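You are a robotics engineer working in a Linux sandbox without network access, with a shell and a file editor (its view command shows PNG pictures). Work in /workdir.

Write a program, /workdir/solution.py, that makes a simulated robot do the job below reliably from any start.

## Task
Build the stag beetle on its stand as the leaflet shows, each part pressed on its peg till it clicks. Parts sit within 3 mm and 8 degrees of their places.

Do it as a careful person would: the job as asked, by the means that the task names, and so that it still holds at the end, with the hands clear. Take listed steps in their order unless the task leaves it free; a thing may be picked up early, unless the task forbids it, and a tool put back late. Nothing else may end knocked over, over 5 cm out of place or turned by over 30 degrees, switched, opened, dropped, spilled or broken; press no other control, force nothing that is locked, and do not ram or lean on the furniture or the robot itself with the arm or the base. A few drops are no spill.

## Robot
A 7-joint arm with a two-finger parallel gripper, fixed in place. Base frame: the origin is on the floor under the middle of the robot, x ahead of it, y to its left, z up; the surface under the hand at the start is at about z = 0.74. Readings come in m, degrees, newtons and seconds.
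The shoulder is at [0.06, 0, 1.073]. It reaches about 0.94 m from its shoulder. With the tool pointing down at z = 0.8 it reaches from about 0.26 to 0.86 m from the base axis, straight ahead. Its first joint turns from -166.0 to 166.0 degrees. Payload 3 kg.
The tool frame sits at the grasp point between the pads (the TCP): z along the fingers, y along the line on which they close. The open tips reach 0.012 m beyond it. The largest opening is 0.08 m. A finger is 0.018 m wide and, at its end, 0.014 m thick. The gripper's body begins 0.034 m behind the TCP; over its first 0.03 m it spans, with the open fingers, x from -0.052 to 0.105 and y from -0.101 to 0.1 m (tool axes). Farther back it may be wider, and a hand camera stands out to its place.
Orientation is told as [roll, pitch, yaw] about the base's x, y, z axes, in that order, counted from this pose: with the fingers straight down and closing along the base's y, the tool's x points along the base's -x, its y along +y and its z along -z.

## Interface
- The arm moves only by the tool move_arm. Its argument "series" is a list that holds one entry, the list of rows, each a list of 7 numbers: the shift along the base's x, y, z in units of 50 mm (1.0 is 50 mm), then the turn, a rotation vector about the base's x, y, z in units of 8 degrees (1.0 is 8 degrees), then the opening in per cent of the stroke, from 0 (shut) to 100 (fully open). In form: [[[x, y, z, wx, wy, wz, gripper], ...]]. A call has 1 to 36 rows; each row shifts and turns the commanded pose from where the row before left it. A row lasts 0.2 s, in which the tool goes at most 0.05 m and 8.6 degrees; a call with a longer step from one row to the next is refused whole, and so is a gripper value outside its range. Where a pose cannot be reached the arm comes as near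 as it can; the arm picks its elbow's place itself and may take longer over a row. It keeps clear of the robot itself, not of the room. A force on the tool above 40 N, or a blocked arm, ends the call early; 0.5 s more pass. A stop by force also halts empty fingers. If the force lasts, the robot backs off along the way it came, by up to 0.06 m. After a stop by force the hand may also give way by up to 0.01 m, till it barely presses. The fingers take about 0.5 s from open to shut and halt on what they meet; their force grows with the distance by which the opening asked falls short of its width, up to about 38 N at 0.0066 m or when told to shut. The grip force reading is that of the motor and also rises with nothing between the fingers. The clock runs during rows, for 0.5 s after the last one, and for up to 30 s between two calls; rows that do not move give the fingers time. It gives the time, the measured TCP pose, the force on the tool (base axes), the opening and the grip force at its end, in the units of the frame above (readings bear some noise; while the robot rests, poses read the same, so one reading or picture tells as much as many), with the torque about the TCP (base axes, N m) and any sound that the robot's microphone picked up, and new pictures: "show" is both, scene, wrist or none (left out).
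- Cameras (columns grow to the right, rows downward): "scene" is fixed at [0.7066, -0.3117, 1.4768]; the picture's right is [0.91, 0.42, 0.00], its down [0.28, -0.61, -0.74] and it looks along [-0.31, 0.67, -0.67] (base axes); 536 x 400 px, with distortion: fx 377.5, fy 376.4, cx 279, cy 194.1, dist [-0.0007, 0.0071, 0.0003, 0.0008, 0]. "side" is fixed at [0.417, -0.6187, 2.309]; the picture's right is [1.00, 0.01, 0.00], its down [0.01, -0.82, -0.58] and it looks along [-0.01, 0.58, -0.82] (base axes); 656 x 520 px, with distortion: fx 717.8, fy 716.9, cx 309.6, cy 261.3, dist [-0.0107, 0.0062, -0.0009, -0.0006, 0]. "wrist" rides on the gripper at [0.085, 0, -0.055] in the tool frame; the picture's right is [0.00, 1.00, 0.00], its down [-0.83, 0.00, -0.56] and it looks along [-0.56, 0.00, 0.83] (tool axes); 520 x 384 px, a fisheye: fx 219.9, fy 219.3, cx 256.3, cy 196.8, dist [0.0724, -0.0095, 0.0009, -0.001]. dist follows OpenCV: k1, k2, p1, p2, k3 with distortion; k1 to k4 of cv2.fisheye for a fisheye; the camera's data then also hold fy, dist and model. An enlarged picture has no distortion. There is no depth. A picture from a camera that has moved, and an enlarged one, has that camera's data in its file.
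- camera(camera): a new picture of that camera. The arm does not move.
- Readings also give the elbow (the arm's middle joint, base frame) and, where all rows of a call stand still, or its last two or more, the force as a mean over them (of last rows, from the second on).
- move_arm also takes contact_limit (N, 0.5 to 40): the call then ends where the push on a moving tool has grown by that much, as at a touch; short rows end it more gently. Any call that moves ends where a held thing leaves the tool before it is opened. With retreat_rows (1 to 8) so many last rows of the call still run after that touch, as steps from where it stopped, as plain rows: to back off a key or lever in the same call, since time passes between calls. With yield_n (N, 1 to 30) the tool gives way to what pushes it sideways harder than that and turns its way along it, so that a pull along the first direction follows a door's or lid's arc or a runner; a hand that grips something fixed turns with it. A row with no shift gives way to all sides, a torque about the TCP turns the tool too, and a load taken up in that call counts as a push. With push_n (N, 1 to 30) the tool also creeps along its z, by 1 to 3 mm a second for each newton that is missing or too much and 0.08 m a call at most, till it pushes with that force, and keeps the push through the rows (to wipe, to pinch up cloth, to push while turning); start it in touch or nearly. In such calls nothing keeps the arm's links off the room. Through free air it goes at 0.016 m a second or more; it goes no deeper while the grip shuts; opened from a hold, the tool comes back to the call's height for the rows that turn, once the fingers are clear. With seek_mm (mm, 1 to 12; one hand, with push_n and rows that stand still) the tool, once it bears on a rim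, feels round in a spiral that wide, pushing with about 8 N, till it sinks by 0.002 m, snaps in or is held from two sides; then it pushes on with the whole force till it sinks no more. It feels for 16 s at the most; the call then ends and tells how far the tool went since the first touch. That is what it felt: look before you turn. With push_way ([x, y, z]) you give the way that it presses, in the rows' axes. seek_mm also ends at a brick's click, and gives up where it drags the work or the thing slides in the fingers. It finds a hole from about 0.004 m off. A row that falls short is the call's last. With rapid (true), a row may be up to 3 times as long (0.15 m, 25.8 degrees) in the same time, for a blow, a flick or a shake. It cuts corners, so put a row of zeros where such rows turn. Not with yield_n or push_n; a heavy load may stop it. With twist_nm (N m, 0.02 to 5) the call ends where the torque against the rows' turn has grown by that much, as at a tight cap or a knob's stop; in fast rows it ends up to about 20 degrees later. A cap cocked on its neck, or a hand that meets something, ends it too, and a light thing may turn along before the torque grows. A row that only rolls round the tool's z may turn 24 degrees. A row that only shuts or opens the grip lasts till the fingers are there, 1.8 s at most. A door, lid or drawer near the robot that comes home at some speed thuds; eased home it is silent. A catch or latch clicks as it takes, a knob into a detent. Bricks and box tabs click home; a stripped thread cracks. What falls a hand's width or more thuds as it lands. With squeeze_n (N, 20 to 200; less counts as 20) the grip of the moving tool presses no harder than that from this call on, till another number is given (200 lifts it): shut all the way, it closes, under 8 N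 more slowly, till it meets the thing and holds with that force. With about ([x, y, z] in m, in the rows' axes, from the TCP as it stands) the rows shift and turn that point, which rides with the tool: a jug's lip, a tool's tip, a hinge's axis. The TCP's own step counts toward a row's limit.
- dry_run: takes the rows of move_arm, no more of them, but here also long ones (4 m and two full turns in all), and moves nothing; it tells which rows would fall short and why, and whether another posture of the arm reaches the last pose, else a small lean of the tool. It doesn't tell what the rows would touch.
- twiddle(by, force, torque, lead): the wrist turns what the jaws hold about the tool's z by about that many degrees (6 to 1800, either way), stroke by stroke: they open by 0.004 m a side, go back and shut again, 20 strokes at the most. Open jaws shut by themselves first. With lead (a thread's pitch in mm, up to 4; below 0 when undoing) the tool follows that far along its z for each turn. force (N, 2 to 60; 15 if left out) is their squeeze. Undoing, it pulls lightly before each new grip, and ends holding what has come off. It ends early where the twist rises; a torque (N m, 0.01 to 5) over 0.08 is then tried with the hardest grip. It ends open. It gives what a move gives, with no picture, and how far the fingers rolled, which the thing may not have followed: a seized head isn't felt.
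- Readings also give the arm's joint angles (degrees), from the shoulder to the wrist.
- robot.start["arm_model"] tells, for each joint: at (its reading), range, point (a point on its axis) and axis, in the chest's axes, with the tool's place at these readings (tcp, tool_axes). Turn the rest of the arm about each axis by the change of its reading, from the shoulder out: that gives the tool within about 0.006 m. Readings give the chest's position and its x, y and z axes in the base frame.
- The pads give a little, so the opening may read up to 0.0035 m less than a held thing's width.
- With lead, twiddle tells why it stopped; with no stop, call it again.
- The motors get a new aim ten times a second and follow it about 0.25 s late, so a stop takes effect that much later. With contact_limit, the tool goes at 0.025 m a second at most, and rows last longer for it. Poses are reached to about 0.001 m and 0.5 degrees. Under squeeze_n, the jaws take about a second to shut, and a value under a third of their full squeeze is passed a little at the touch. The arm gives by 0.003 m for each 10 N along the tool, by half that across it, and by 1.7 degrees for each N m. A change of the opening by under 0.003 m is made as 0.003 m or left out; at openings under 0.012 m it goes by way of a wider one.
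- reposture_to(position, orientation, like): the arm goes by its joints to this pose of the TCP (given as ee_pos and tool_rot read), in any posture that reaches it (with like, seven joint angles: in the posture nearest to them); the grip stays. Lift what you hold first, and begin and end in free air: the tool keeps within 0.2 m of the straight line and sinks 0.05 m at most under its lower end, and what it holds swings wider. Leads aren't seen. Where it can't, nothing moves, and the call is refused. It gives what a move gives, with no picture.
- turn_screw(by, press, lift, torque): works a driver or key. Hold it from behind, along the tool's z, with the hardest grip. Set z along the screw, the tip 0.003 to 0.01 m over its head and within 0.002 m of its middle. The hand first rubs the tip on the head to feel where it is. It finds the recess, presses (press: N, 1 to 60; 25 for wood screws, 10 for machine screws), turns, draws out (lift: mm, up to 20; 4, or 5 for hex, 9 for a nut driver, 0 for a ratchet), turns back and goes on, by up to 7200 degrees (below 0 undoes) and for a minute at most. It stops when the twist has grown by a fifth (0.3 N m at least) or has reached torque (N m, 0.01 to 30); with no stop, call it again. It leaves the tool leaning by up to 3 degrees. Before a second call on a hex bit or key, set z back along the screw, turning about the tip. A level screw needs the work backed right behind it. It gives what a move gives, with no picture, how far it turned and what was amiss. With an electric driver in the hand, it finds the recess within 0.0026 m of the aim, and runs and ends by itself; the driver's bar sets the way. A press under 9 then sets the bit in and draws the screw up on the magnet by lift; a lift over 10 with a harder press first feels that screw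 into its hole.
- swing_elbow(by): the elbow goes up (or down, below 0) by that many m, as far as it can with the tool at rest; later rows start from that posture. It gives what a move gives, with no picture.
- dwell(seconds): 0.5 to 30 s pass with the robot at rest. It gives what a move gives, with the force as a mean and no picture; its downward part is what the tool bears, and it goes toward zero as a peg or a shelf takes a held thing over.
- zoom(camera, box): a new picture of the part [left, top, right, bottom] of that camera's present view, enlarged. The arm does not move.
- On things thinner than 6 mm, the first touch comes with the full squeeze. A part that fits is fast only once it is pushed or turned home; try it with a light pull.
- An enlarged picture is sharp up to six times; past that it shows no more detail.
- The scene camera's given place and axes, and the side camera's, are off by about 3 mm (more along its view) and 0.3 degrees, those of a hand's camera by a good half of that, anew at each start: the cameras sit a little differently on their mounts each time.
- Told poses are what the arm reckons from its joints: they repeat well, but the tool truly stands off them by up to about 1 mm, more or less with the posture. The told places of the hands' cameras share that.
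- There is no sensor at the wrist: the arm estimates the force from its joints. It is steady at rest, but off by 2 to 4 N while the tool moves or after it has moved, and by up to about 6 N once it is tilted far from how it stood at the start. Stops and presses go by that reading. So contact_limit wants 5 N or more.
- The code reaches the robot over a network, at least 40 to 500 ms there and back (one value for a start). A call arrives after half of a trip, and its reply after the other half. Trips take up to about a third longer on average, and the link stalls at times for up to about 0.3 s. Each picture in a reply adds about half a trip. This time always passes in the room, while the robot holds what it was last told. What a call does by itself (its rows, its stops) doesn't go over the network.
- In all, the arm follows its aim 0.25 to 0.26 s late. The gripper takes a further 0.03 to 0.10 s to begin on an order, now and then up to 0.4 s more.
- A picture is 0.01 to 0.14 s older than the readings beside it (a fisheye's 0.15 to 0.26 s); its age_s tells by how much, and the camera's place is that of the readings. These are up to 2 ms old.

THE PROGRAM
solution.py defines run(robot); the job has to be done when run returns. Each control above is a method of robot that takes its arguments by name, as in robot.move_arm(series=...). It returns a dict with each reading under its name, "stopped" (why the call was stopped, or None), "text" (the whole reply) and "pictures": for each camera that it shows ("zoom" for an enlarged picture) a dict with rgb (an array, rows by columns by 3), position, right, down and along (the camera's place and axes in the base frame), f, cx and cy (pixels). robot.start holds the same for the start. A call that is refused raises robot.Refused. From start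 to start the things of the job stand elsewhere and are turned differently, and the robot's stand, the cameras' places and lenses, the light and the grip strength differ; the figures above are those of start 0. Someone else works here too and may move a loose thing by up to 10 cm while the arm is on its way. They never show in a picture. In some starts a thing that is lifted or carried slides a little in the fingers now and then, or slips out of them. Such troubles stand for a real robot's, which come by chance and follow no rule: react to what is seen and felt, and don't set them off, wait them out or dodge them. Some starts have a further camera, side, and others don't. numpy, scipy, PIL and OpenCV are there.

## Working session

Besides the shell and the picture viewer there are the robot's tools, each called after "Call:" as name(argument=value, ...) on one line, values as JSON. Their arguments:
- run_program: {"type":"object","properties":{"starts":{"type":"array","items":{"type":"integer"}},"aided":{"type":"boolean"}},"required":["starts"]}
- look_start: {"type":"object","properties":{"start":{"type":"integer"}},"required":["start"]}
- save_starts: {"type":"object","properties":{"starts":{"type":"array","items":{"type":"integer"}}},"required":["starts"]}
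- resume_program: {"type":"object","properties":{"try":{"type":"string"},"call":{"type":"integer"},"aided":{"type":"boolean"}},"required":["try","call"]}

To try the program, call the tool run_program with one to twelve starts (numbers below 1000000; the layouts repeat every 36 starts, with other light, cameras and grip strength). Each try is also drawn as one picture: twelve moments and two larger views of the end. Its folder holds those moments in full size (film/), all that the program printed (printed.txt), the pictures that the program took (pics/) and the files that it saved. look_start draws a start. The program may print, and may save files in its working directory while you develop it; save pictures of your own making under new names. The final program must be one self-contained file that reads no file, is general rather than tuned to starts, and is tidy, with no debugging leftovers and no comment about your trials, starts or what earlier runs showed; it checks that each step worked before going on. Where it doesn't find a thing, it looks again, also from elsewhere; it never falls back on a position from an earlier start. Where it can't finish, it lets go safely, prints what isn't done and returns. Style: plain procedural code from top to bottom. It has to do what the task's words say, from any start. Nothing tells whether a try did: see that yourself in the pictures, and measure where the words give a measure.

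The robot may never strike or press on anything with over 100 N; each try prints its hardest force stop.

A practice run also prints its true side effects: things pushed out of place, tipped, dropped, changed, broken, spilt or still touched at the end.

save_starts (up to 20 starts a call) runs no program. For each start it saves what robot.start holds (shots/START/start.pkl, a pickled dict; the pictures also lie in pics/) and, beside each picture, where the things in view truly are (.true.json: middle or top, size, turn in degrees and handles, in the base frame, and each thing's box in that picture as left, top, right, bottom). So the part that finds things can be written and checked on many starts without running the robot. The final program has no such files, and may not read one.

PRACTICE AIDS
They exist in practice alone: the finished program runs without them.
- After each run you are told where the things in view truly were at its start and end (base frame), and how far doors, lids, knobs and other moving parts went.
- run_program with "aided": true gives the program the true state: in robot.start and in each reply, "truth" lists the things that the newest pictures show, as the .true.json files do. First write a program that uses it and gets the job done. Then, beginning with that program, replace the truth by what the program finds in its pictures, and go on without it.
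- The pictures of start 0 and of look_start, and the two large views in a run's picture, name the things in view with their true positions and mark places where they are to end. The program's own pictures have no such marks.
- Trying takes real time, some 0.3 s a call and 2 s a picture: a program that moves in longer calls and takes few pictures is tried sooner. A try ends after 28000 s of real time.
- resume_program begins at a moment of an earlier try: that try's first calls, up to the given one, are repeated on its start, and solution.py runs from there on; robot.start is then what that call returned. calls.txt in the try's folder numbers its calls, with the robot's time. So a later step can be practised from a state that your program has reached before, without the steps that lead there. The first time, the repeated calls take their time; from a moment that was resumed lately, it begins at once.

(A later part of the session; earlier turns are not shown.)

```bash
cd /workdir && cat src/g_plan.py
```

```text
# ---------------------------------------------------------------- choosing grips and places

# In a part's frame: the pads' middle (x, y), the fingertips' height, the pads' heading and the width between them.
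FITTING_GRIPS = {
    "hind leg": [(-3.5, 0, 7, 0, 14)], "middle leg": [(-1, 0, 7, 0, 14)], "front leg": [(-2, 0, 7, 0, 14)],
    "jaw": [(0, -2.5, 7, 90, 14)], "feeler": [(0.3, 0, 7, 0, 14)], "wing": [(20, 2.2, 3, 5.2, 6.5)],
    "wing case": [(-0.5, 0, 2.5, 0, 14)], "thorax": [(0, -2, 12.5, 90, 55.4), (0, 13, 19.5, 90, 38.6)],
    "abdomen": [(0, 2.3, 5, 90, 47.5)], "head": [(0, 9.5, 13.8, 0, 35)], "neck shield": [(0, -0.5, 14, 90, 61)],
    "name plate": [(0, 0, 3, 90, 63.6)]}
# Grips that only serve to lay a part somewhere else.
SPARE_GRIPS = {
    "hind leg": [(18.5, -10.9, 1.2, -30.5, 12), (-3.5, 0, 1.2, 0, 14), (42, -44, 1.2, -79, 7)],
    "middle leg": [(21, -1.2, 1.2, -3.8, 12), (-1, 0, 1.2, 0, 14), (54, -18.5, 1.2, -53, 7)],
    "front leg": [(19.5, 5.3, 1.2, 15.5, 12), (-2, 0, 1.2, 0, 14), (45, 28.5, 1.2, 65, 7)],
    "jaw": [(0, -2.5, 1.2, 90, 14), (7.5, 16, 1.2, 56, 11.5), (11, 44, 1.2, 90, 23)],
    "feeler": [(17.3, 6.9, 1.2, 21.8, 4.6), (26.8, 29, 1.2, 82, 10)],
    "wing": [(-3, 0, 2.8, 0, 14), (52, 3.7, 2.8, -4, 6)],
    "wing case": [(58, 8, 2, 8, 39.5), (58, 8, 2, 28, 43), (58, 8, 2, -12, 43), (80, 10, 2, 6, 36)],
    "thorax": [(0, 1, 8, 0, 47.5), (0, 1, 8, 90, 55.4)],
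    "abdomen": [(0, -5, 4, 0, 60), (0, -1, 4, 60, 53), (0, -1, 4, 120, 53), (0, -4, 4, 30, 60), (0, -4, 4, 150, 60)],
    "head": [(0, 9.5, 8, 0, 35), (0, 9.5, 8, 20, 47), (0, 9.5, 8, -20, 47), (0, 6.5, 8, 90, 77.2)],
    "neck shield": [(0, -0.5, 8, 0, 31), (0, -0.5, 8, 20, 37), (0, -0.5, 8, -20, 37), (0, -0.5, 8, 90, 61)],
    "name plate": [(0, 0, 2, 0, 17.7)]}
STAND_GRIPS = {"stand": [(0, -95, 19.2, 90, 16)]}
# Spots on a part's top on which the shut fingertips can press; the first lies over the socket.
TOUCHES = {
    "hind leg": [(-1, 0, 11), (21.6, -12.7, 12.2), (44, -54, 8)],
    "middle leg": [(-1, 0, 11), (23.7, -1.4, 12), (58, -24, 8)],
    "front leg": [(-1, 0, 11), (20.4, 5.5, 12.7), (48, 35, 8.3)],
    "jaw": [(0, -1, 11), (15, 30, 11.8)], "feeler": [(0, 0, 11), (26.3, 29, 6.4)],
    "wing": [(-1, 0, 11), (70, -18, 1.8), (96, -21, 1.8), (48, -21, 1.8), (75, -32, 1.8)],
    "wing case": [(-1, 0, 11), (58, 8, 16), (55, -1, 14.5), (61, 17, 14.5), (80, 11, 14.5)],
    "thorax": [(0, 14, 38.7)], "abdomen": [(0, -4, 22)], "head": [(0, 4.5, 24)], "neck shield": [(0, -0.5, 27)],
    "name plate": [(0, 0, 15.2), (-22, 0, 15.2), (22, 0, 15.2)]}
# The parts that leave the fingers no room to press them while they are held: the height at which they're let go.
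LET_GO = {"wing": 1.0, **{kind: 4.3 for kind in LIMB_PEGS}}


def kind_of(name):
    return name.replace("left ", "").replace("right ", "")


def grips_of(name, table):
    """The tool's poses in the part's frame for the table's grips, either way round and leaning."""
    grips, left = [], name.startswith("left")
    hub_hidden = table is FITTING_GRIPS and name not in MIDDLE_PARTS
    for rank, (x, y, tips, heading, width) in enumerate(table[kind_of(name)]):
        x, heading = (-x, 180 - heading) if left else (x, heading)
        opening = np.clip(width + 9, 13, 80)
        for flip in (0, 180):
            for lean in range(-16, 41, 8):
                tip = pose(x, y, tips + 9 * abs(np.sin(np.radians(lean))), heading + flip) @ pose(x=-0.15 * lean)
                T = tip @ hand_pose(0, 0, 0, 0, lean) @ pose(z=-12)
                own = apply(inverse(T), SURFACES[name][::1 + 3 * (name == "stand")])
                if min(box_gap(own, box) for box in HAND + finger_boxes(width + 2, opening)) > 0:
                    grips.append({"pose": T, "width": width, "opening": opening, "key": (name, x, y, heading + flip),
                                  "cost": 3 * rank + 0.5 * abs(lean) + (flip / 12 if hub_hidden else 0)})
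    return grips


def touches_of(name, spots, yaw=0.0):
    """Like grips, the tool's poses at which the shut fingertips or their lower edge lie on the spots."""
    touches, sign = [], -1 if name.startswith("left") else 1
    for (x, y, z), heading, lean in product(spots, range(0, 360, 10), (-30, -20, -10, 0, 12, 26, 38, 46)):
        T = hand_pose(sign * x, y, z, yaw + heading, lean) @ pose(9 * np.sign(lean), 0, -12)
        own = apply(inverse(T), near(SURFACES[name], (sign * x, y), 40))
        over = -min(box_gap(own, box) for box in [(-9, 9, -14, 14, -34, 12)] + finger_boxes(0, 0)[1:3])
        if over < 0.8:
            touches.append({"pose": T, "width": 0, "opening": 0, "key": (name, x, y, (yaw + heading) % 360 // 90),
                            "cost": abs(lean) + 8 * max(over, 0) + 2 * spots.index((x, y, z))})
    return touches


def pinch_lines(name):
    """Frames whose y axes run through two sides of the part that face each other, with the widths between those."""
    lines = []
    for s, shift in product([s for s in SHAPES[name] if s["radius"] > 7],
                            ((0, 0, -0.23), (0, 0, 0), (-0.38, 0, -0.1), (0.38, 0, -0.1))):
        size = np.ptp(s["corners"], axis=0)
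        centre = s["middle"] + size * shift * (size[0] > 50, 1, 1)
        for turn in [(0, 0, yaw) for yaw in range(0, 180, 10)] + [(90, 0, 0)]:
            frame, ends = twist(centre, turn), []
            for planes in (other["planes"] for other in SHAPES[name]):
                slope = planes[:, :3] @ frame[:3, 1] + 1e-9
                reach = -(planes @ frame[:, 3]) / slope
                i, o = np.where(slope < 0, reach, -np.inf).argmax(), np.where(slope > 0, reach, np.inf).argmin()
                ends += [(reach[i], -slope[i]), (reach[o], slope[o])] if reach[i] < reach[o] else []
            (low, square_low), (high, square_high) = min(ends), max(ends)
            frame = frame @ pose(y=(low + high) / 2)
            if min(square_low, square_high) > 0.99 and 4 < high - low < 72 and not any(
                    np.linalg.norm((frame - F)[:3, 3]) < 3 and abs(frame[:3, 1] @ F[:3, 1]) > 0.99 for F, _ in lines):
                lines.append((frame, high - low))
    return lines


def loose_grips(job, name, T):
    """Grips for a part that lies any way round."""
    grips = []
    for (k, (frame, width)), side, lean in product(enumerate(pinch_lines(name)), (1, -1), (-30, -23, -15, 0, 15, 30, 44)):
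        (x, y, z), opening = side * (T @ frame)[:3, 1], np.clip(width + 9, 13, 80)
        roll = np.degrees(np.arcsin(np.clip(z, -1, 1)))
        hand = hand_pose(*(T @ frame)[:3, 3], np.degrees(np.arctan2(-x, y)), lean, roll)
        cost = np.linalg.norm(frame[:3, 3] - middle_of(name)) / 8 + 60 / width + abs(lean) / 8 + abs(roll) / 3
        for depth, aside in product((6, 3, 0), (0, -5, 5)) if abs(roll) < 34 else ():
            U = hand @ pose(aside, 0, depth - 12)
            if apply(U, box_corners(finger_boxes(width, opening)))[:, 2].min() > job["mat"][2, 3] + 0.8:
                own = apply(inverse(U) @ T, SURFACES[name][::2])
                if min(box_gap(own, box) for box in HAND + finger_boxes(width + 2.5, opening)) > 0:
                    grips.append({"pose": inverse(T) @ U, "width": width, "opening": opening,
                                  "key": (name, k, side, 0), "cost": cost + abs(aside) / 2 + (6 - depth) ** 2 / 3})
                    break
    return grips + [g for g in all_grips(name) if abs((T @ g["pose"])[2, 1]) < 0.5 and tilt_of(T) < 35
                    and apply(T @ g["pose"], box_corners(finger_boxes(0, g["opening"])))[:, 2].min() > job["mat"][2, 3]]


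def releases(job, name, grips):
    """The grips, each with the pose over the origin in which it would best let the part go to come to rest upright."""
    tilts = np.degrees(np.arccos(-np.c_[resting_directions(name)[:, 2], DIRECTIONS[:, 2]]))
    outcome = (0.6 * tilts[:, 0] + 35 * (tilts[:, 0] > 20) + 0.3 * tilts[:, 1])[NEIGHBOURS].mean(1)
    hands = np.array([hand_pose(0, 0, 0, 0, *a) for a in product(range(-30, 101, 10), range(-50, 51, 10))])
    awkward = np.array([abs(lean) / 8 + abs(roll) / 5 for lean, roll in product(range(-30, 101, 10), range(-50, 51, 10))])
    chosen = []
    for grip in grips:
        parts = hands @ inverse(grip["pose"])
        hanging = 1 - (parts[:, 2, :3] @ SURFACES[name][::3].T).min(1) - parts[:, 2, 3]
        corners = np.vstack([HAND_CORNERS, box_corners(finger_boxes(0, letting_go(grip)))])
        margins = np.where(np.arange(len(corners)) < len(HAND_CORNERS), 5, 1.5)
        height = np.maximum((margins - hands[:, 2, :3] @ corners.T).max(1), hanging)
        cost = outcome[(-parts[:, 2, :3] @ DIRECTIONS.T).argmax(1)] + awkward + 0.9 * (height - hanging) + height / 8
        k = cost.argmin()
        chosen.append({**grip, "cost": grip["cost"] + cost[k], "release": raised(parts[k], height[k])})
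    return chosen


def letting_go(grip):
    """The opening at which a part falls clear of the fingers."""
    return min(grip["width"] + 20, 80)


def strain(job, T, narrowest, widest, points):
    """How tight it is for the arm to come straight down to a pose: 0 with room to spare, infinite with none."""
    _, span, last_joint = posture(T)
    spare = min((709 - span) / 3, (160 - abs(last_joint + 45)) / 1.5)
    fingers = finger_boxes(narrowest, widest)
    beside = points[points[:, 2] > apply(T, box_corners(fingers))[:, 2].min() + (1.0 if widest == 0 else -0.7)]
    for dz in (0, 15, 35, 55):
        U = backed(T, dz)
        if not reachable(U):
            return np.inf
        spare = min(spare, 2 * boxes_gap(job, U, fingers, beside) - 1.5)
        spare = min(spare, hand_gap(job, U, points) - 4) if spare > 0 else spare
        if spare <= 0:
            return np.inf
    return 3 * max(0, 8 - spare)


def placing_grips(job, name, stand, points):
    """The grips with which the part can be set on its peg, with the cost of doing so, the cheapest first."""
    seat = raised(stand @ SEATS[name], LET_GO.get(kind_of(name), 0) + 1.5)
    points = near(points, seat[:3, 3], 380)
    grips = [{**g, "cost": g["cost"] + strain(job, seat @ g["pose"], g["width"], g["width"] + 4, points)}
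             for g in grips_of(name, FITTING_GRIPS)]
    return sorted((g for g in grips if np.isfinite(g["cost"])), key=lambda g: g["cost"])


def best_grip(job, name, T, grips, points, ends=()):
    """The cheapest of the grips for which there is room with the thing at this pose and the end poses, or None."""
    points = near(points, T[:3, 3], 450)
    best, least = None, np.inf
    for grip in sorted(grips, key=lambda g: g["cost"]):
        cost = grip["cost"] + job["failed"].count(grip["key"]) * 25
        for U in (T, *ends):
            if cost < least:
                cost += strain(job, U @ grip["pose"], grip["width"], grip["opening"], points)
        if cost < least:
            best, least = grip, cost
    return best


def lifting_grip(job, name, T, grips, points):
    """The best grip, unless something hangs over the part."""
    body = apply(T, SURFACES[name][::5])
    above = near(points[points[:, 2] > max(T[2, 3] + 28, body[:, 2].max())], body.mean(0), 90)
    if len(above) and KDTree(above[:, :2]).query(body[:, :2])[0].min() < 2:
        return None
    return best_grip(job, name, T, grips, points)


def all_grips(name):
    return grips_of(name, SPARE_GRIPS) + grips_of(name, FITTING_GRIPS)


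def beetle_points(job, name):
    """Points on the parts that go on the stand before this one."""
    return np.vstack([np.zeros((0, 3))] + [apply(job["poses"]["stand"] @ SEATS[part], SURFACES[part][::3])
                                           for part in ORDER[:ORDER.index(name)]])


def floor_gaps(job, bodies, points):
    """How far each of many sets of points in the mat's frame keeps from the points, as seen from above."""
    def cells(p):
        return (p[..., 1] + 300).astype(int).clip(0, 599), (p[..., 0] + 700).astype(int).clip(0, 1399)

    ground = np.ones((600, 1400), np.uint8)
    ground[cells(apply(inverse(job["mat"]), points))] = 0
    return cv2.distanceTransform(ground, cv2.DIST_L2, 3)[cells(bodies)].min(-1)


def free_spot(job, name, T, grip, next_grips, later):
    """A pose like T over the mat to which the grip can take the part, and where one of the next grips works.

    A tilted part also needs the room into which it falls.
    """
    mat, points, body = job["mat"], obstacles(job, [name]), apply(T, SURFACES[name][::12])
    foot, upright = pose(*body[body[:, 2].argmin()]), pose(yaw=yaw_of(T)) @ inverse(twist(turn=rotation_of(T)))
    body = np.vstack([body, apply(foot @ upright @ inverse(foot), body)])
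    middle = np.r_[body.mean(0)[:2], mat[2, 3]]
    places = plane_grid(np.arange(-400, 401, 20), np.arange(-130, 131, 20)).reshape(-1, 3)
    far = np.linalg.norm(apply(mat, places) - SHOULDER, axis=1)
    way = np.linalg.norm(apply(mat, places) - middle, axis=1)
    spots = []
    for turn in range(-180, 180, 20):
        U = pose(yaw=turn - yaw_of(mat)) @ pose(*-middle)
        bodies = places[:, None] + apply(U, body)
        gap = np.minimum(floor_gaps(job, bodies, later), ((425, 155) - abs(bodies[..., :2])).min((1, 2)))
        outwards = (apply(mat, places) - SHOULDER)[:, :2] @ (mat @ U @ T @ grip["pose"])[:2, 2] / far
        cost = way / 15 + abs(turn) / 15 + np.maximum(30 + tilt_of(T) / 2 - gap, 0) + np.maximum(far - 720, 0) / 4
        cost += 60 * np.maximum(outwards - 0.3, 0)
        roomy = gap > 8 + tilt_of(T) / 4
        spots += [(c, mat @ pose(*place) @ U @ T) for c, place in zip(cost[roomy], places[roomy])]
    spots = [U for _, U in sorted(spots, key=lambda spot: spot[0])
             if reachable(U @ grip["pose"]) and reachable(fingers_down(raised(U @ grip["pose"], 60)))
             and any(reachable(U @ g["pose"]) for g in next_grips[:4])]
    for U in spots[:60] + spots[60::12]:
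        if strain(job, U @ grip["pose"], grip["width"], grip["opening"], points) < 15 and any(
                strain(job, U @ g["pose"], g["width"], g["opening"], later) < 15 for g in next_grips[:4]):
            return U
    return None


def slides(job, name, T, points):
    """The free ways for a part along the mat, each as its length and two shifts from T, the shortest first."""
    mat = job["mat"]
    body, cells = apply(inverse(mat) @ T, SURFACES[name][::6]), plane_grid(np.arange(-25, 26), np.arange(-25, 26))
    gaps = floor_gaps(job, body + 10 * cells[:, :, None], points[points[:, 2] < mat[2, 3] + body[:, 2].max() + 3])
    low, high = np.minimum((-428, -158, 0) - body.min(0), 0), np.maximum((428, 158, 0) - body.max(0), 0)
    on_mat = ((10 * cells >= low) & (10 * cells <= high)).all(-1)
    free = {(x, y) for x, y, _ in cells[on_mat & (gaps > min(5, gaps[25, 25] - 0.5))]}

    def straight_from(start):
        for dx, dy in product((-1, 0, 1), repeat=2):
            x, y = start[0] + dx, start[1] + dy
            while (dx or dy) and (x, y) in free:
                yield x, y
                x, y = x + dx, y + dy

    ways = {}
    for corner in [(0, 0), *straight_from((0, 0))]:
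        for end in straight_from(corner):
            length = 10 * (np.hypot(*corner) + np.hypot(*np.subtract(end, corner))) + 5 * any(corner)
            if length < ways.get(end, [np.inf])[0] and (length < 80 or end[0] % 2 == end[1] % 2 == 0):
                ways[end] = (length, *(mat[:3, :2] @ cell * 10 for cell in (corner, end)))
    return sorted(ways.values(), key=lambda way: way[0] + 0.2 * way[2] @ mat[:3, 1])


def free_drag(job, name, T, next_grips, later, longest=400):
    """A touch and two shifts through which it can drag the part to where one of the next grips works; or None."""
    points, later = near(obstacles(job, [name]), T[:3, 3], 600), near(later, T[:3, 3], 600)
    touches = [t for t in touches_of(name, TOUCHES[kind_of(name)], yaw_of(job["mat"]) - yaw_of(T))
               if np.isfinite(strain(job, T @ t["pose"], 0, 0, points))]
    tries = 0
    for length, corner, end in slides(job, name, T, points) if touches else ():
        goal = pose(*end) @ T
        grip = length <= longest and tries < 30 and lifting_grip(job, name, goal, next_grips, later)
        if grip and strain(job, goal @ grip["pose"], grip["width"], grip["opening"], later) < 9:
            path = [pose(*shift) @ T for shift in (end, corner, (corner + end) / 2, corner / 2)]
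            touch, tries = best_grip(job, name, T, touches, points, path), tries + 1
            if touch:
                return touch, (corner, end)
    return None
```

```bash
cd /workdir && cat src/h_build.py
```

```text
# ---------------------------------------------------------------- looking closely

def around(job, name, T):
    """The other things near enough to hide a thing or to show behind it."""
    middle = apply(T, middle_of(name))
    return [(other, U) for other, U in job["poses"].items() if other != name and other not in job["lost"]
            and np.linalg.norm(apply(U, middle_of(other)) - middle) < radius_of(name) + radius_of(other) + 30]


def refit(views, name, T, others, pivot, spread, search=None, coarse=1):
    """Fits a pose by shifts along and turns about the pivot's axes, each about its spread."""
    scale = views[-1]["f"] / np.linalg.norm((pivot - views[-1]["pose"])[:3, 3])

    def moved(x):
        return pivot @ twist(x[:3], x[3:]) @ inverse(pivot) @ T

    return moved(align(lambda x: [(v, name, moved(x), [*others, *v["fingers"]]) for v in views], spread,
                       [max(2, round(coarse * mm * scale)) for mm in (1.4, 1.0, 0.7, 0.5, 0.5)], search))


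def shows(view, name, T, others):
    """Whether a close picture shows the thing at this pose. Gloss may hide its colours."""
    scene = [*others, *view["fingers"]]
    return edge_share(view, name, T, scene)[0] > 0.52 or agreement(view, name, T, scene) > 0.38


def look_over(job, point, sought=None):
    """Brings the poses of the things around a point up to date, and looks there for those that are missing."""
    point = np.r_[point[:2], job["mat"][2, 3] + 10]
    view = look_at(job, point, 150, 275)
    if not view:
        return
    for name, T in list(job["poses"].items()):
        if name not in job["lost"] and in_picture(view, project(view, apply(T, SURFACES[name][::20]))).mean() > 0.9:
            others = around(job, name, T)
            scene, T = others + view["fingers"], settle([view], name, T, others, 5)
            if agreement(view, name, T, scene) > 0.45:
                job["poses"][name] = T
            elif edge_share(view, name, T, scene)[1] > 0.6 * edge_share(view, name, T)[1]:
                job["lost"].add(name)
    known = {name: T for name, T in job["poses"].items() if name not in job["lost"]}
    unseen = [name for name in ORDER if name not in [*job["poses"], *job["fitted"], job["held"]]]
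    job["poses"].update(recognise([view], job["mat"], unseen, known))
    if "stand" in job["lost"]:
        for T in recognise([view], job["mat"], ["stand"], known).values():
            job["poses"]["stand"] = T
            job["lost"].discard("stand")
    missing = [name for name in ORDER if name in job["lost"] and name != sought
               and np.linalg.norm(apply(job["poses"][name], middle_of(name)) - point) < 150]
    if sought in ORDER and not is_known(job, sought):
        missing.insert(0, sought)
    views, above = [view], job["aim"]
    for shift in ((0, 120, 0), (75, 0, 0), (0, -120, 0), (-60, 0, 0)) if missing else ():
        if len(views) < 4 and travel(job, pose(*pose(yaw=yaw_of(above @ DOWN))[:3, :3] @ shift) @ above):
            views.append(photograph(job, disc(point, 140)))
    for name in missing:
        job["guesses"].setdefault(name, []).append(seek(job, name, views, point))
        accept_guess(job, name, 0.42)


def is_known(job, name):
    return name in job["poses"] and name not in job["lost"]


def accept_guess(job, name, least):
    """Takes the best of the guesses at a missing part's pose for true, if its score is high enough."""
    score, T = max(job["guesses"].get(name, [(0, None)]), key=lambda guess: guess[0])
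    if score > least:
        job["poses"][name] = T
        job["lost"].discard(name)
        del job["guesses"][name]


def find(job, name):
    """Makes sure that the thing's pose is known, searching from where it was last seen outwards."""
    last = apply(job["poses"][name], middle_of(name)) if name in job["poses"] else job["tool"][:3, 3]
    places = apply(job["mat"], plane_grid(np.arange(-425, 426, 170), (-80, 80)).reshape(-1, 3))
    places = [last] * (name in job["poses"]) + sorted(places, key=lambda p: np.linalg.norm(p - last))
    for k, point in enumerate(places):
        if is_known(job, name):
            break
        look_over(job, point, name)
        accept_guess(job, name, 0.42 if k < 2 else 0.34 if k < len(places) - 1 else 0.27)
    return is_known(job, name)


def lies_flat(job, name):
    return tilt_of(job["poses"][name]) < 1 and abs(job["poses"][name][2, 3] - job["mat"][2, 3]) < 4


# ---------------------------------------------------------------- handling things on the table

def close_in(job, name, grip):
    """Comes down to just above a grip or a touch, and measures the thing's pose on the way."""
    straighten_arm(job)
    views, points = [], obstacles(job, [name])
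    for height, search in ((55, (7, 7, 0, 0, 0, 7)), (16, None)):
        T = job["poses"][name]
        target = T @ grip["pose"]
        if not (move(job, [backed(target, height)], rest=2, contact_limit=8) if views
                else travel(job, backed(target, height), grip["opening"], rest=4)):
            return False
        views.append(photograph(job, near(apply(T, SURFACES[name]), target[:3, 3], 70)))
        others, middle = around(job, name, T), pose(*apply(T, middle_of(name)))
        if lies_flat(job, name):
            level = job["mat"][2, 3]
            if not search:
                job["levels"].append(refit(views, name, T, others, middle, (3, 3, 1, 0.02, 0.02, 3))[2, 3])
                job["mat"][2, 3] = np.median(job["levels"] + [level])
                level = job["mat"][2, 3] + np.clip(0.6 * (job["levels"][-1] - job["mat"][2, 3]), -0.5, 0.5)
            T = pose(*T[:2, 3], level, yaw_of(T))
            T = refit(views[-1:], name, T, others, middle, (3, 3, 0.01, 0.01, 0.01, 3), search)
        else:
            T = refit(views, name, T, others, middle, (2, 2, 0.4, 1, 1, 2), search and (4, 4, 0, 0, 0, 4))
        if not shows(views[-1], name, T, others):
            job["lost"].add(name)
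            return False
        job["poses"][name] = T
        if not has_room(job, T @ grip["pose"], grip["width"], grip["opening"], points):
            return False
    return True


def rise(job, height=50, opening=None):
    """Opens the fingers as told, and goes straight up."""
    if opening is not None:
        move(job, [], opening, rest=1)
    return move(job, [backed(job["aim"], height)])


def back_off(job, name, grip):
    """Leaves a thing after a grip or a touch went wrong, and looks over its surroundings."""
    rise(job, opening=max(grip["opening"], job["width"]))
    if name not in job["lost"]:
        job["failed"].append(grip["key"])
    look_over(job, apply(job["poses"][name], middle_of(name)))


def take_hold(job, name, grip):
    """Shuts the fingers on a thing. Tells whether they hold it."""
    if close_in(job, name, grip):
        target = job["poses"][name] @ grip["pose"]
        aim = led(job, target)
        move(job, [backed(aim, 13), aim], step=4, rest=1, contact_limit=8)
        if job["tool"][2, 3] - target[2, 3] < 2.2:
            move(job, [], 0, rest=1)
            if abs(job["width"] + 1 - grip["width"]) < 2.5 + 0.12 * grip["width"]:
                return True
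    back_off(job, name, grip)
    return False


def still_held(job):
    """Tells whether the fingers still hold the part; if not, notes that it has to be sought below them."""
    if job["held"] and job["width"] < 1.5:
        T = job["tool"] @ job["in hand"]
        job["poses"][job["held"]] = pose(*T[:2, 3], job["mat"][2, 3], yaw_of(T))
        job["lost"].add(job["held"])
        job["held"] = None
    return job["held"] is not None


def pick_up(job, name, grip):
    if not take_hold(job, name, grip):
        return False
    job["held"], job["grip"], job["source"] = name, grip, job["poses"].pop(name)
    job["in hand"] = inverse(job["tool"]) @ job["source"]
    move(job, [raised(job["aim"], 12)], step=6)
    return still_held(job)


def lay_down(job, spot):
    """Lets the held part go just over the mat at this pose."""
    name, grip = job["held"], job["grip"]
    target = spot @ grip["pose"]
    lowest = apply(target @ job["in hand"], SURFACES[name])[:, 2].min() - job["mat"][2, 3]
    if travel(job, raised(target, 18 - min(lowest, 0))):
        if move(job, [raised(target, 6)], contact_limit=6):
            move(job, [led(job, raised(target, 0.5))], step=2, rest=1, contact_limit=6)
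        if still_held(job):
            job["poses"][name], job["held"] = raised(spot, -lowest * (tilt_of(spot) > 1)), None
            if not lies_flat(job, name) or tilt_of(job["in hand"] @ grip["pose"]) > 12:
                job["lost"].add(name)
            rise(job, opening=grip["opening"])
            if tilt_of(target @ DOWN) > 52:
                travel(job, fingers_down(job["aim"]), 80)
    still_held(job)


def drag(job, name, touch, shifts):
    """Draws a part along the mat under the shut fingertips."""
    if close_in(job, name, touch):
        target = job["poses"][name] @ touch["pose"]
        aim = led(job, target)
        move(job, [raised(aim, 13), raised(aim, 1)], step=4, contact_limit=8)
        if job["tool"][2, 3] - target[2, 3] < 4:
            move(job, [raised(aim, -2.5)], step=2, rest=1)
            move(job, [pose(*shift) @ job["aim"] for shift in shifts], step=5, rest=2, contact_limit=18)
            job["poses"][name] = pose(*(job["tool"] - target)[:2, 3]) @ job["poses"][name]
            rise(job)
            return
    back_off(job, name, touch)


def relocate(job, name, next_grips):
    """Takes a part to, or towards, where one of the next grips will work. Tells whether there was a way to try."""
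    T, points = job["poses"][name], obstacles(job, [name])
    later = np.vstack([points, beetle_points(job, name)])
    grip = lifting_grip(job, name, T, all_grips(name), points)
    flat = kind_of(name) in ("wing", "wing case")
    plan = free_drag(job, name, T, next_grips, later, 400 if flat else 100) if flat or not grip else None
    spot = free_spot(job, name, T, grip, next_grips, later) if grip and not plan else None
    if spot is not None:
        if pick_up(job, name, grip):
            lay_down(job, spot)
        return True
    plan = plan or free_drag(job, name, T, *((next_grips, later) if grip else (all_grips(name), points)))
    if plan:
        drag(job, name, *plan)
    return bool(plan)


def set_upright(job, name):
    """Takes up a part that has fallen awry, turns it and lets it go over free mat. Tells whether there was a way."""
    T, points = job["poses"][name], obstacles(job, [name])
    grips = releases(job, name, loose_grips(job, name, T))
    for _ in range(8):
        grip = lifting_grip(job, name, T, grips, points)
        if not grip:
            break
        hand = T @ grip["pose"] @ DOWN
        release = pose(*hand[:2, 3], job["mat"][2, 3], yaw_of(hand)) @ grip["release"]
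        wide = {**grip, "opening": letting_go(grip)}
        spot = free_spot(job, name, release, wide, [wide], points)
        if spot is not None:
            if pick_up(job, name, grip):
                job["grip"] = wide
                job["failed"].append(grip["key"])
                lay_down(job, spot)
            return True
        grips = [g for g in grips if g is not grip]
    return False


def slide_stand(job, distance):
    """Pulls the stand away from the wall by the name plate's peg, or pushes it back, if the way is free."""
    stand, points = job["poses"]["stand"], obstacles(job, ["stand"])
    path = [pose(*-d * job["mat"][:3, 1]) @ stand for d in np.linspace(0, distance, 7)[1:]]
    tree = KDTree(near(points, stand[:3, 3], 300))
    body = np.vstack([SURFACES["stand"], SURFACES["bare stand"]])[::3]
    if any(tree.query(apply(T, body), distance_upper_bound=4)[0].min() < 4 for T in path):
        return
    grip = best_grip(job, "stand", stand, grips_of("stand", STAND_GRIPS), points, path[1::2])
    if grip and take_hold(job, "stand", grip):
        before = job["tool"]
        move(job, [path[-1] @ inverse(stand) @ job["aim"]], step=4, rest=2, contact_limit=18)
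        job["poses"]["stand"] = pose(*(job["tool"] - before)[:2, 3]) @ job["poses"]["stand"]
        job["pulled"] += (before - job["tool"])[:3, 3] @ job["mat"][:3, 1]
        rise(job, opening=grip["opening"])


def make_room(job):
    """Keeps the stand far enough from the leaflet for the hand, and in the end within 40 mm of where it was."""
    waiting = [name for name in ORDER[4:10] + ["head"] if name not in job["fitted"]]
    if not waiting and job["pulled"] > 42 and "name plate" not in job["fitted"]:
        slide_stand(job, 36 - job["pulled"])
    for distance in range(0, 71 - int(job["pulled"]), 10):
        stand = pose(*-distance * job["mat"][:3, 1]) @ job["poses"]["stand"]
        if all(any(g["cost"] < (20 if distance else 26) for g in placing_grips(job, name, stand, job["room"]))
               for name in waiting):
            if distance:
                slide_stand(job, distance)
            break


def clear_way(job, name):
    """Moves one of the parts that this part would shut in from its place. Tells whether it tried to."""
    stand = job["poses"]["stand"]
    placed = apply(stand @ SEATS[name], SURFACES[name])
    tree, reach = KDTree(placed[:, :2]), ORDER.index(name) + 1
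    for other in [part for part in ORDER[reach:] if part in job["poses"] and part not in job["lost"]]:
        T = job["poses"][other]
        if tree.query(apply(T, SURFACES[other][::10])[:, :2])[0].min() < 110:
            later = np.vstack([obstacles(job, [name, other] + ORDER[reach:ORDER.index(other)]), placed])
            if not lifting_grip(job, other, T, all_grips(other), later):
                if relocate(job, other, placing_grips(job, other, stand, job["room"]) or all_grips(other)):
                    return True
    return False


# ---------------------------------------------------------------- fitting parts

# Where to feel for a peg after each miss, ahead of and beside the place that the pictures give.
FEELING = [(0, 0), (0, 0), (1.5, 0), (-1.5, 0), (0, 0), (0, 1.5), (0, -1.5)]


def measure_hold(job, name, view, swing):
    """Fits the held part's pose, which may have slid or turned between the pads. Tells how well it fits."""
    held, pads = job["tool"] @ job["in hand"], job["tool"] @ pose(z=6)
    behind = [("stand", job["poses"]["stand"])]

    def fitted(x, z, pitch, spread, search=None):
        start = pads @ twist((x, 0, z), (0, pitch, 0)) @ inverse(pads) @ held
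        T = refit([view], name, start, behind, pads, spread, search)
        slide = inverse(pads) @ T @ inverse(held) @ pads
        doubt = 0.04 * max(slide[2, 3], -2 * slide[2, 3]) + 0.008 * abs(rotation_of(slide)[1])
        return edge_share(view, name, T, behind + view["fingers"])[0] - (0.04 + doubt) * (spread[0] > 1), T

    fits = [fitted(0, 0, 0, (1, 1, 0.02, 0.1, 0.1 + swing / 3, 2), (2, 1.5, 0, 0, swing, 2))]
    if fits[0][0] < 0.8:
        fits += [fitted(x, z, pitch, (4, 1, z + 0.02, 1, 10, 2)) for x, z, pitch in product((-4, 0, 4), (0, 3), (-8, 0, 8))]
        fits += [fitted(0, 0, 0, (4, 1, z + 0.02, 1, 10, 2), (7, 1, 2 * z, 0, 20, 2)) for z in (0, 3)]
    share, held = max(fits, key=lambda fit: fit[0])
    job["in hand"] = inverse(job["tool"]) @ held
    view["fingers"].append((name, held))
    return share


def sight(job, name, radius, swing=0.0):
    """A picture from which it is measured how the part lies in the hand and where the stand is, or None."""
    stand, held = job["poses"]["stand"], job["tool"] @ job["in hand"]
    seat = stand @ SEATS[name]
    view = photograph(job, np.vstack([disc(apply(held, (0, 0, 8)), radius), disc(seat[:3, 3], radius)]))
    share = measure_hold(job, name, view, swing)
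    stand = refit([view], "stand", stand, [], seat, (2, 2, 0.01, 0.01, 0.01, 1),
                  np.multiply((6, 6, 0, 0, 0, 3), 1 if radius > 50 else 0.3).tolist())
    if edge_share(view, "stand", stand, view["fingers"])[0] < 0.35:
        job["lost"].add("stand")
        return None
    job["poses"]["stand"] = pose(*stand[:2, 3], job["poses"]["stand"][2, 3], yaw_of(stand))
    return view if share > 0.35 else None


def level_stand(job, name, views):
    """Measures the stand's height from two pictures, and goes by the middle one of all such measurements."""
    stand = job["poses"]["stand"]
    seat = stand @ SEATS[name]
    job["stand levels"].append(refit(views, "stand", stand, [], seat, (2, 2, 1, 0.01, 0.01, 1))[2, 3])
    stand = pose(*stand[:2, 3], np.median(job["stand levels"]), yaw_of(stand))
    job["poses"]["stand"] = refit(views, "stand", stand, [], seat, (2, 2, 0.01, 0.01, 0.01, 1))


def off_seat(job, name):
    """The held part's pose as seen from its seat."""
    return inverse(job["poses"]["stand"] @ SEATS[name]) @ job["tool"] @ job["in hand"]


def seated_tool(job, name):
    return job["poses"]["stand"] @ SEATS[name] @ inverse(job["in hand"])


def wiggle_down(job, target, clear, top):
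    """Lines the part up at a clear height and goes down in small circles, so that the peg's top finds the hole."""
    for height in (clear + 1, clear, clear - 0.3):
        move(job, [led(job, raised(target, height))], step=2, rest=2, contact_limit=6)
        if height == clear and np.hypot(*(job["tool"] - target)[:2, 3]) < 0.5:
            break
    aim = led(job, target)
    circles = [pose(1.1 * np.cos(1.25 * k), 1.1 * np.sin(1.25 * k), z) @ aim
               for k, z in enumerate(np.linspace(clear - 1, top - 4, 24 if clear < top + 2 else 31))]
    move(job, [*circles, raised(aim, top - 5.5)], step=1.8, rest=3, contact_limit=12)


def press(job, seated):
    """Pushes straight down beyond a tool pose, harder each time and giving way sideways, till there is a click."""
    unloaded, aim = job["force"] * (1, 1, 0), led(job, seated)
    for depth in np.arange(2, 22, 2.5):
        if not move(job, [raised(aim, -depth)], step=1.5, rest=3, contact_limit=30):
            break
        push = job["force"] - unloaded
        if job["clicked"] or push[2] > 31:
            break
        aim = pose(*0.15 * push[:2]) @ aim
    move(job, [raised(job["tool"], -0.5)], rest=1)


def lower_onto_peg(job, name):
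    """Carries the held part to its peg and lowers it, pressing if the grip allows. Tells whether it's on the peg."""
    top = 6.5 if name == "name plate" else 8 if name in MIDDLE_PARTS else 9
    clear, swing = 12.7 if name in BODY_PEGS else top + 1.5, 12 if kind_of(name) == "wing" else 0
    for attempt in range(4):
        target = seated_tool(job, name)
        if not (move(job, [raised(job["aim"], 14), raised(target, 45)], rest=4) if attempt
                else travel(job, raised(target, 45), rest=4)):
            return False
        above = sight(job, name, 55, swing if attempt else 0)
        target = seated_tool(job, name)
        if (not above or tilt_of(job["in hand"] @ job["grip"]["pose"]) > 9 + swing / 2
                or not has_room(job, raised(target, 6), job["width"], job["width"], obstacles(job))
                or not move(job, [raised(target, clear + 2.5)], rest=2, contact_limit=8)):
            return False
        close = sight(job, name, 36)
        if not close:
            return False
        level_stand(job, name, [above, close])
        aside = pose(yaw=yaw_of(target @ DOWN))[:3, :2] @ FEELING[job["misses"] % len(FEELING)]
        wiggle_down(job, pose(*aside) @ seated_tool(job, name), clear, top)
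        if not still_held(job):
            return False
        seen = sight(job, name, 45, swing)
        off = off_seat(job, name)
        if seen and np.hypot(*off[:2, 3]) < 3 and off[2, 3] < top + 0.5 and tilt_of(off) < 6:
            if kind_of(name) not in LET_GO:
                press(job, raised(job["tool"], -off[2, 3]))
            if job["clicked"] or off_seat(job, name)[2, 3] < top - 3.2:
                return True
        job["misses"] += 1
    return False


def set_in_place(job, name):
    """Puts the held part on its peg and lets go of it."""
    job["clicked"] = False
    if lower_onto_peg(job, name) or job["clicked"]:
        lower = LET_GO.get(kind_of(name), np.inf) - off_seat(job, name)[2, 3]
        if lower < 0:
            move(job, [raised(job["aim"], lower)], step=1, rest=1, contact_limit=6)
        width, points = job["grip"]["width"], obstacles(job)
        play = next((d for d in (9, 7) if has_room(job, job["tool"], width, width + d + 1, points)), 4)
        job["held"], job["on peg"] = None, name
        job["poses"][name] = job["poses"]["stand"] @ SEATS[name]
        rise(job, 32, width + play)


def seen_on_peg(job, name):
    """Tells whether a picture from where the hand is shows the part on its peg."""
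    stand = job["poses"]["stand"]
    seat = stand @ SEATS[name]
    view = photograph(job, disc(apply(seat, (0, 0, 8)), 50))
    stand = refit([view], "stand", stand, [(name, seat)], seat, (2, 2, 0.01, 0.01, 0.01, 1), (4, 4, 0, 0, 0, 2))
    if edge_share(view, "stand", stand, [(name, seat), *view["fingers"]])[0] > 0.4:
        job["poses"]["stand"] = pose(*stand[:2, 3], job["poses"]["stand"][2, 3], yaw_of(stand))
    seat, tilt = job["poses"]["stand"] @ SEATS[name], 0.1 if job["clicked"] else 5
    scene = [("stand", job["poses"]["stand"])]
    T = refit([view], name, seat, scene, seat, (1, 1, 0.2 * tilt, tilt, tilt, 1), (1, 1, 0.3 * tilt, tilt, tilt, 1))
    job["poses"][name] = seat
    return shows(view, name, T, scene)


def press_with_fingertips(job, name):
    """Presses a part that sits loosely on its peg home."""
    seat, yaw = job["poses"][name], yaw_of(job["aim"] @ DOWN)
    touches = [{**t, "cost": t["cost"] + abs(wrap(yaw_of(seat @ t["pose"] @ DOWN) - yaw)) / 15}
               for t in touches_of(name, TOUCHES[kind_of(name)][:1])]
    touch = best_grip(job, name, seat, touches, obstacles(job, [name]))
    if touch:
        target = seat @ touch["pose"]
        job["failed"].append(touch["key"])
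        if travel(job, raised(target, 24), 0, rest=1):
            move(job, [raised(target, 9)], rest=2, contact_limit=8)
            press(job, target)
            rise(job, 32)


def fasten(job, name):
    """Counts the part on its peg as fitted if it has clicked, and else presses it or finds that it isn't there."""
    there = seen_on_peg(job, name)
    if not there:
        move(job, [], 0, rest=1)
    if not there and job["width"] > 1.5:
        job["held"], job["on peg"] = name, None
        del job["poses"][name]
    elif not job["clicked"] and (there or job["misses"] % 2 == 0):
        press_with_fingertips(job, name)
        job["misses"] += not job["clicked"]
    elif not job["clicked"]:
        job["on peg"] = None
        job["lost"].add(name)
    if job["clicked"] and job["on peg"]:
        job["on peg"] = None
        del job["poses"][name]
        job["fitted"].append(name)
        shape_stand(job["fitted"])


def put_back(job):
    """Empties the hand: where the part came from, else on free mat, else on whatever is below."""
    if still_held(job):
        rise(job, 25)
        lay_down(job, job["source"])
    if still_held(job):
        spot = free_spot(job, job["held"], job["source"], job["grip"], [job["grip"]], obstacles(job))
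        if spot is not None:
            lay_down(job, spot)
    if still_held(job):
        name, T = job["held"], job["tool"] @ job["in hand"]
        height = apply(T, SURFACES[name])[:, 2].min() - job["mat"][2, 3]
        move(job, [raised(job["aim"], 1 - height)], step=5, contact_limit=6)
        job["poses"][name], job["held"] = raised(T, -height), None
        job["lost"].add(name)
        rise(job, opening=letting_go(job["grip"]))


def work_on(job, name):
    """Takes the next step towards fitting a part. Tells whether there was one."""
    if job["on peg"]:
        fasten(job, name)
        return True
    if not (find(job, "stand") and find(job, name)):
        return False
    for part in [part for part in ORDER if is_known(job, part) and not lies_flat(job, part)]:
        if set_upright(job, part):
            put_back(job)
            return find(job, part) or part != name
    if not lies_flat(job, name):
        return False
    make_room(job)
    if job["lost"] & {"stand", name} or clear_way(job, name):
        return True
    points = obstacles(job, [name])
    grips = placing_grips(job, name, job["poses"]["stand"], points)
    grip = lifting_grip(job, name, job["poses"][name], grips, points)
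    if not grip:
        return bool(grips) and relocate(job, name, grips)
    if pick_up(job, name, grip):
        set_in_place(job, name)
    return True


def withdraw(job):
    """Takes the open hand up and away from the beetle."""
    rise(job, 40)
    travel(job, home_pose(job), 80)


def run(robot):
    job = begin(robot)
    try:
        if survey(job) or survey(job):
            for name in ORDER:
                find(job, name)
            for name in ORDER:
                job["misses"] = 0
                for _ in range(16):
                    if name in job["fitted"] or not work_on(job, name):
                        break
                    put_back(job)
                if name not in job["fitted"]:
                    break
        withdraw(job)
    except robot.Refused as refusal:
        print("The robot refused a call:", refusal)
    left = [name for name in ORDER if name not in job["fitted"]]
    print("Not fitted: " + ", ".join(left) if left else "The beetle is built.")
```

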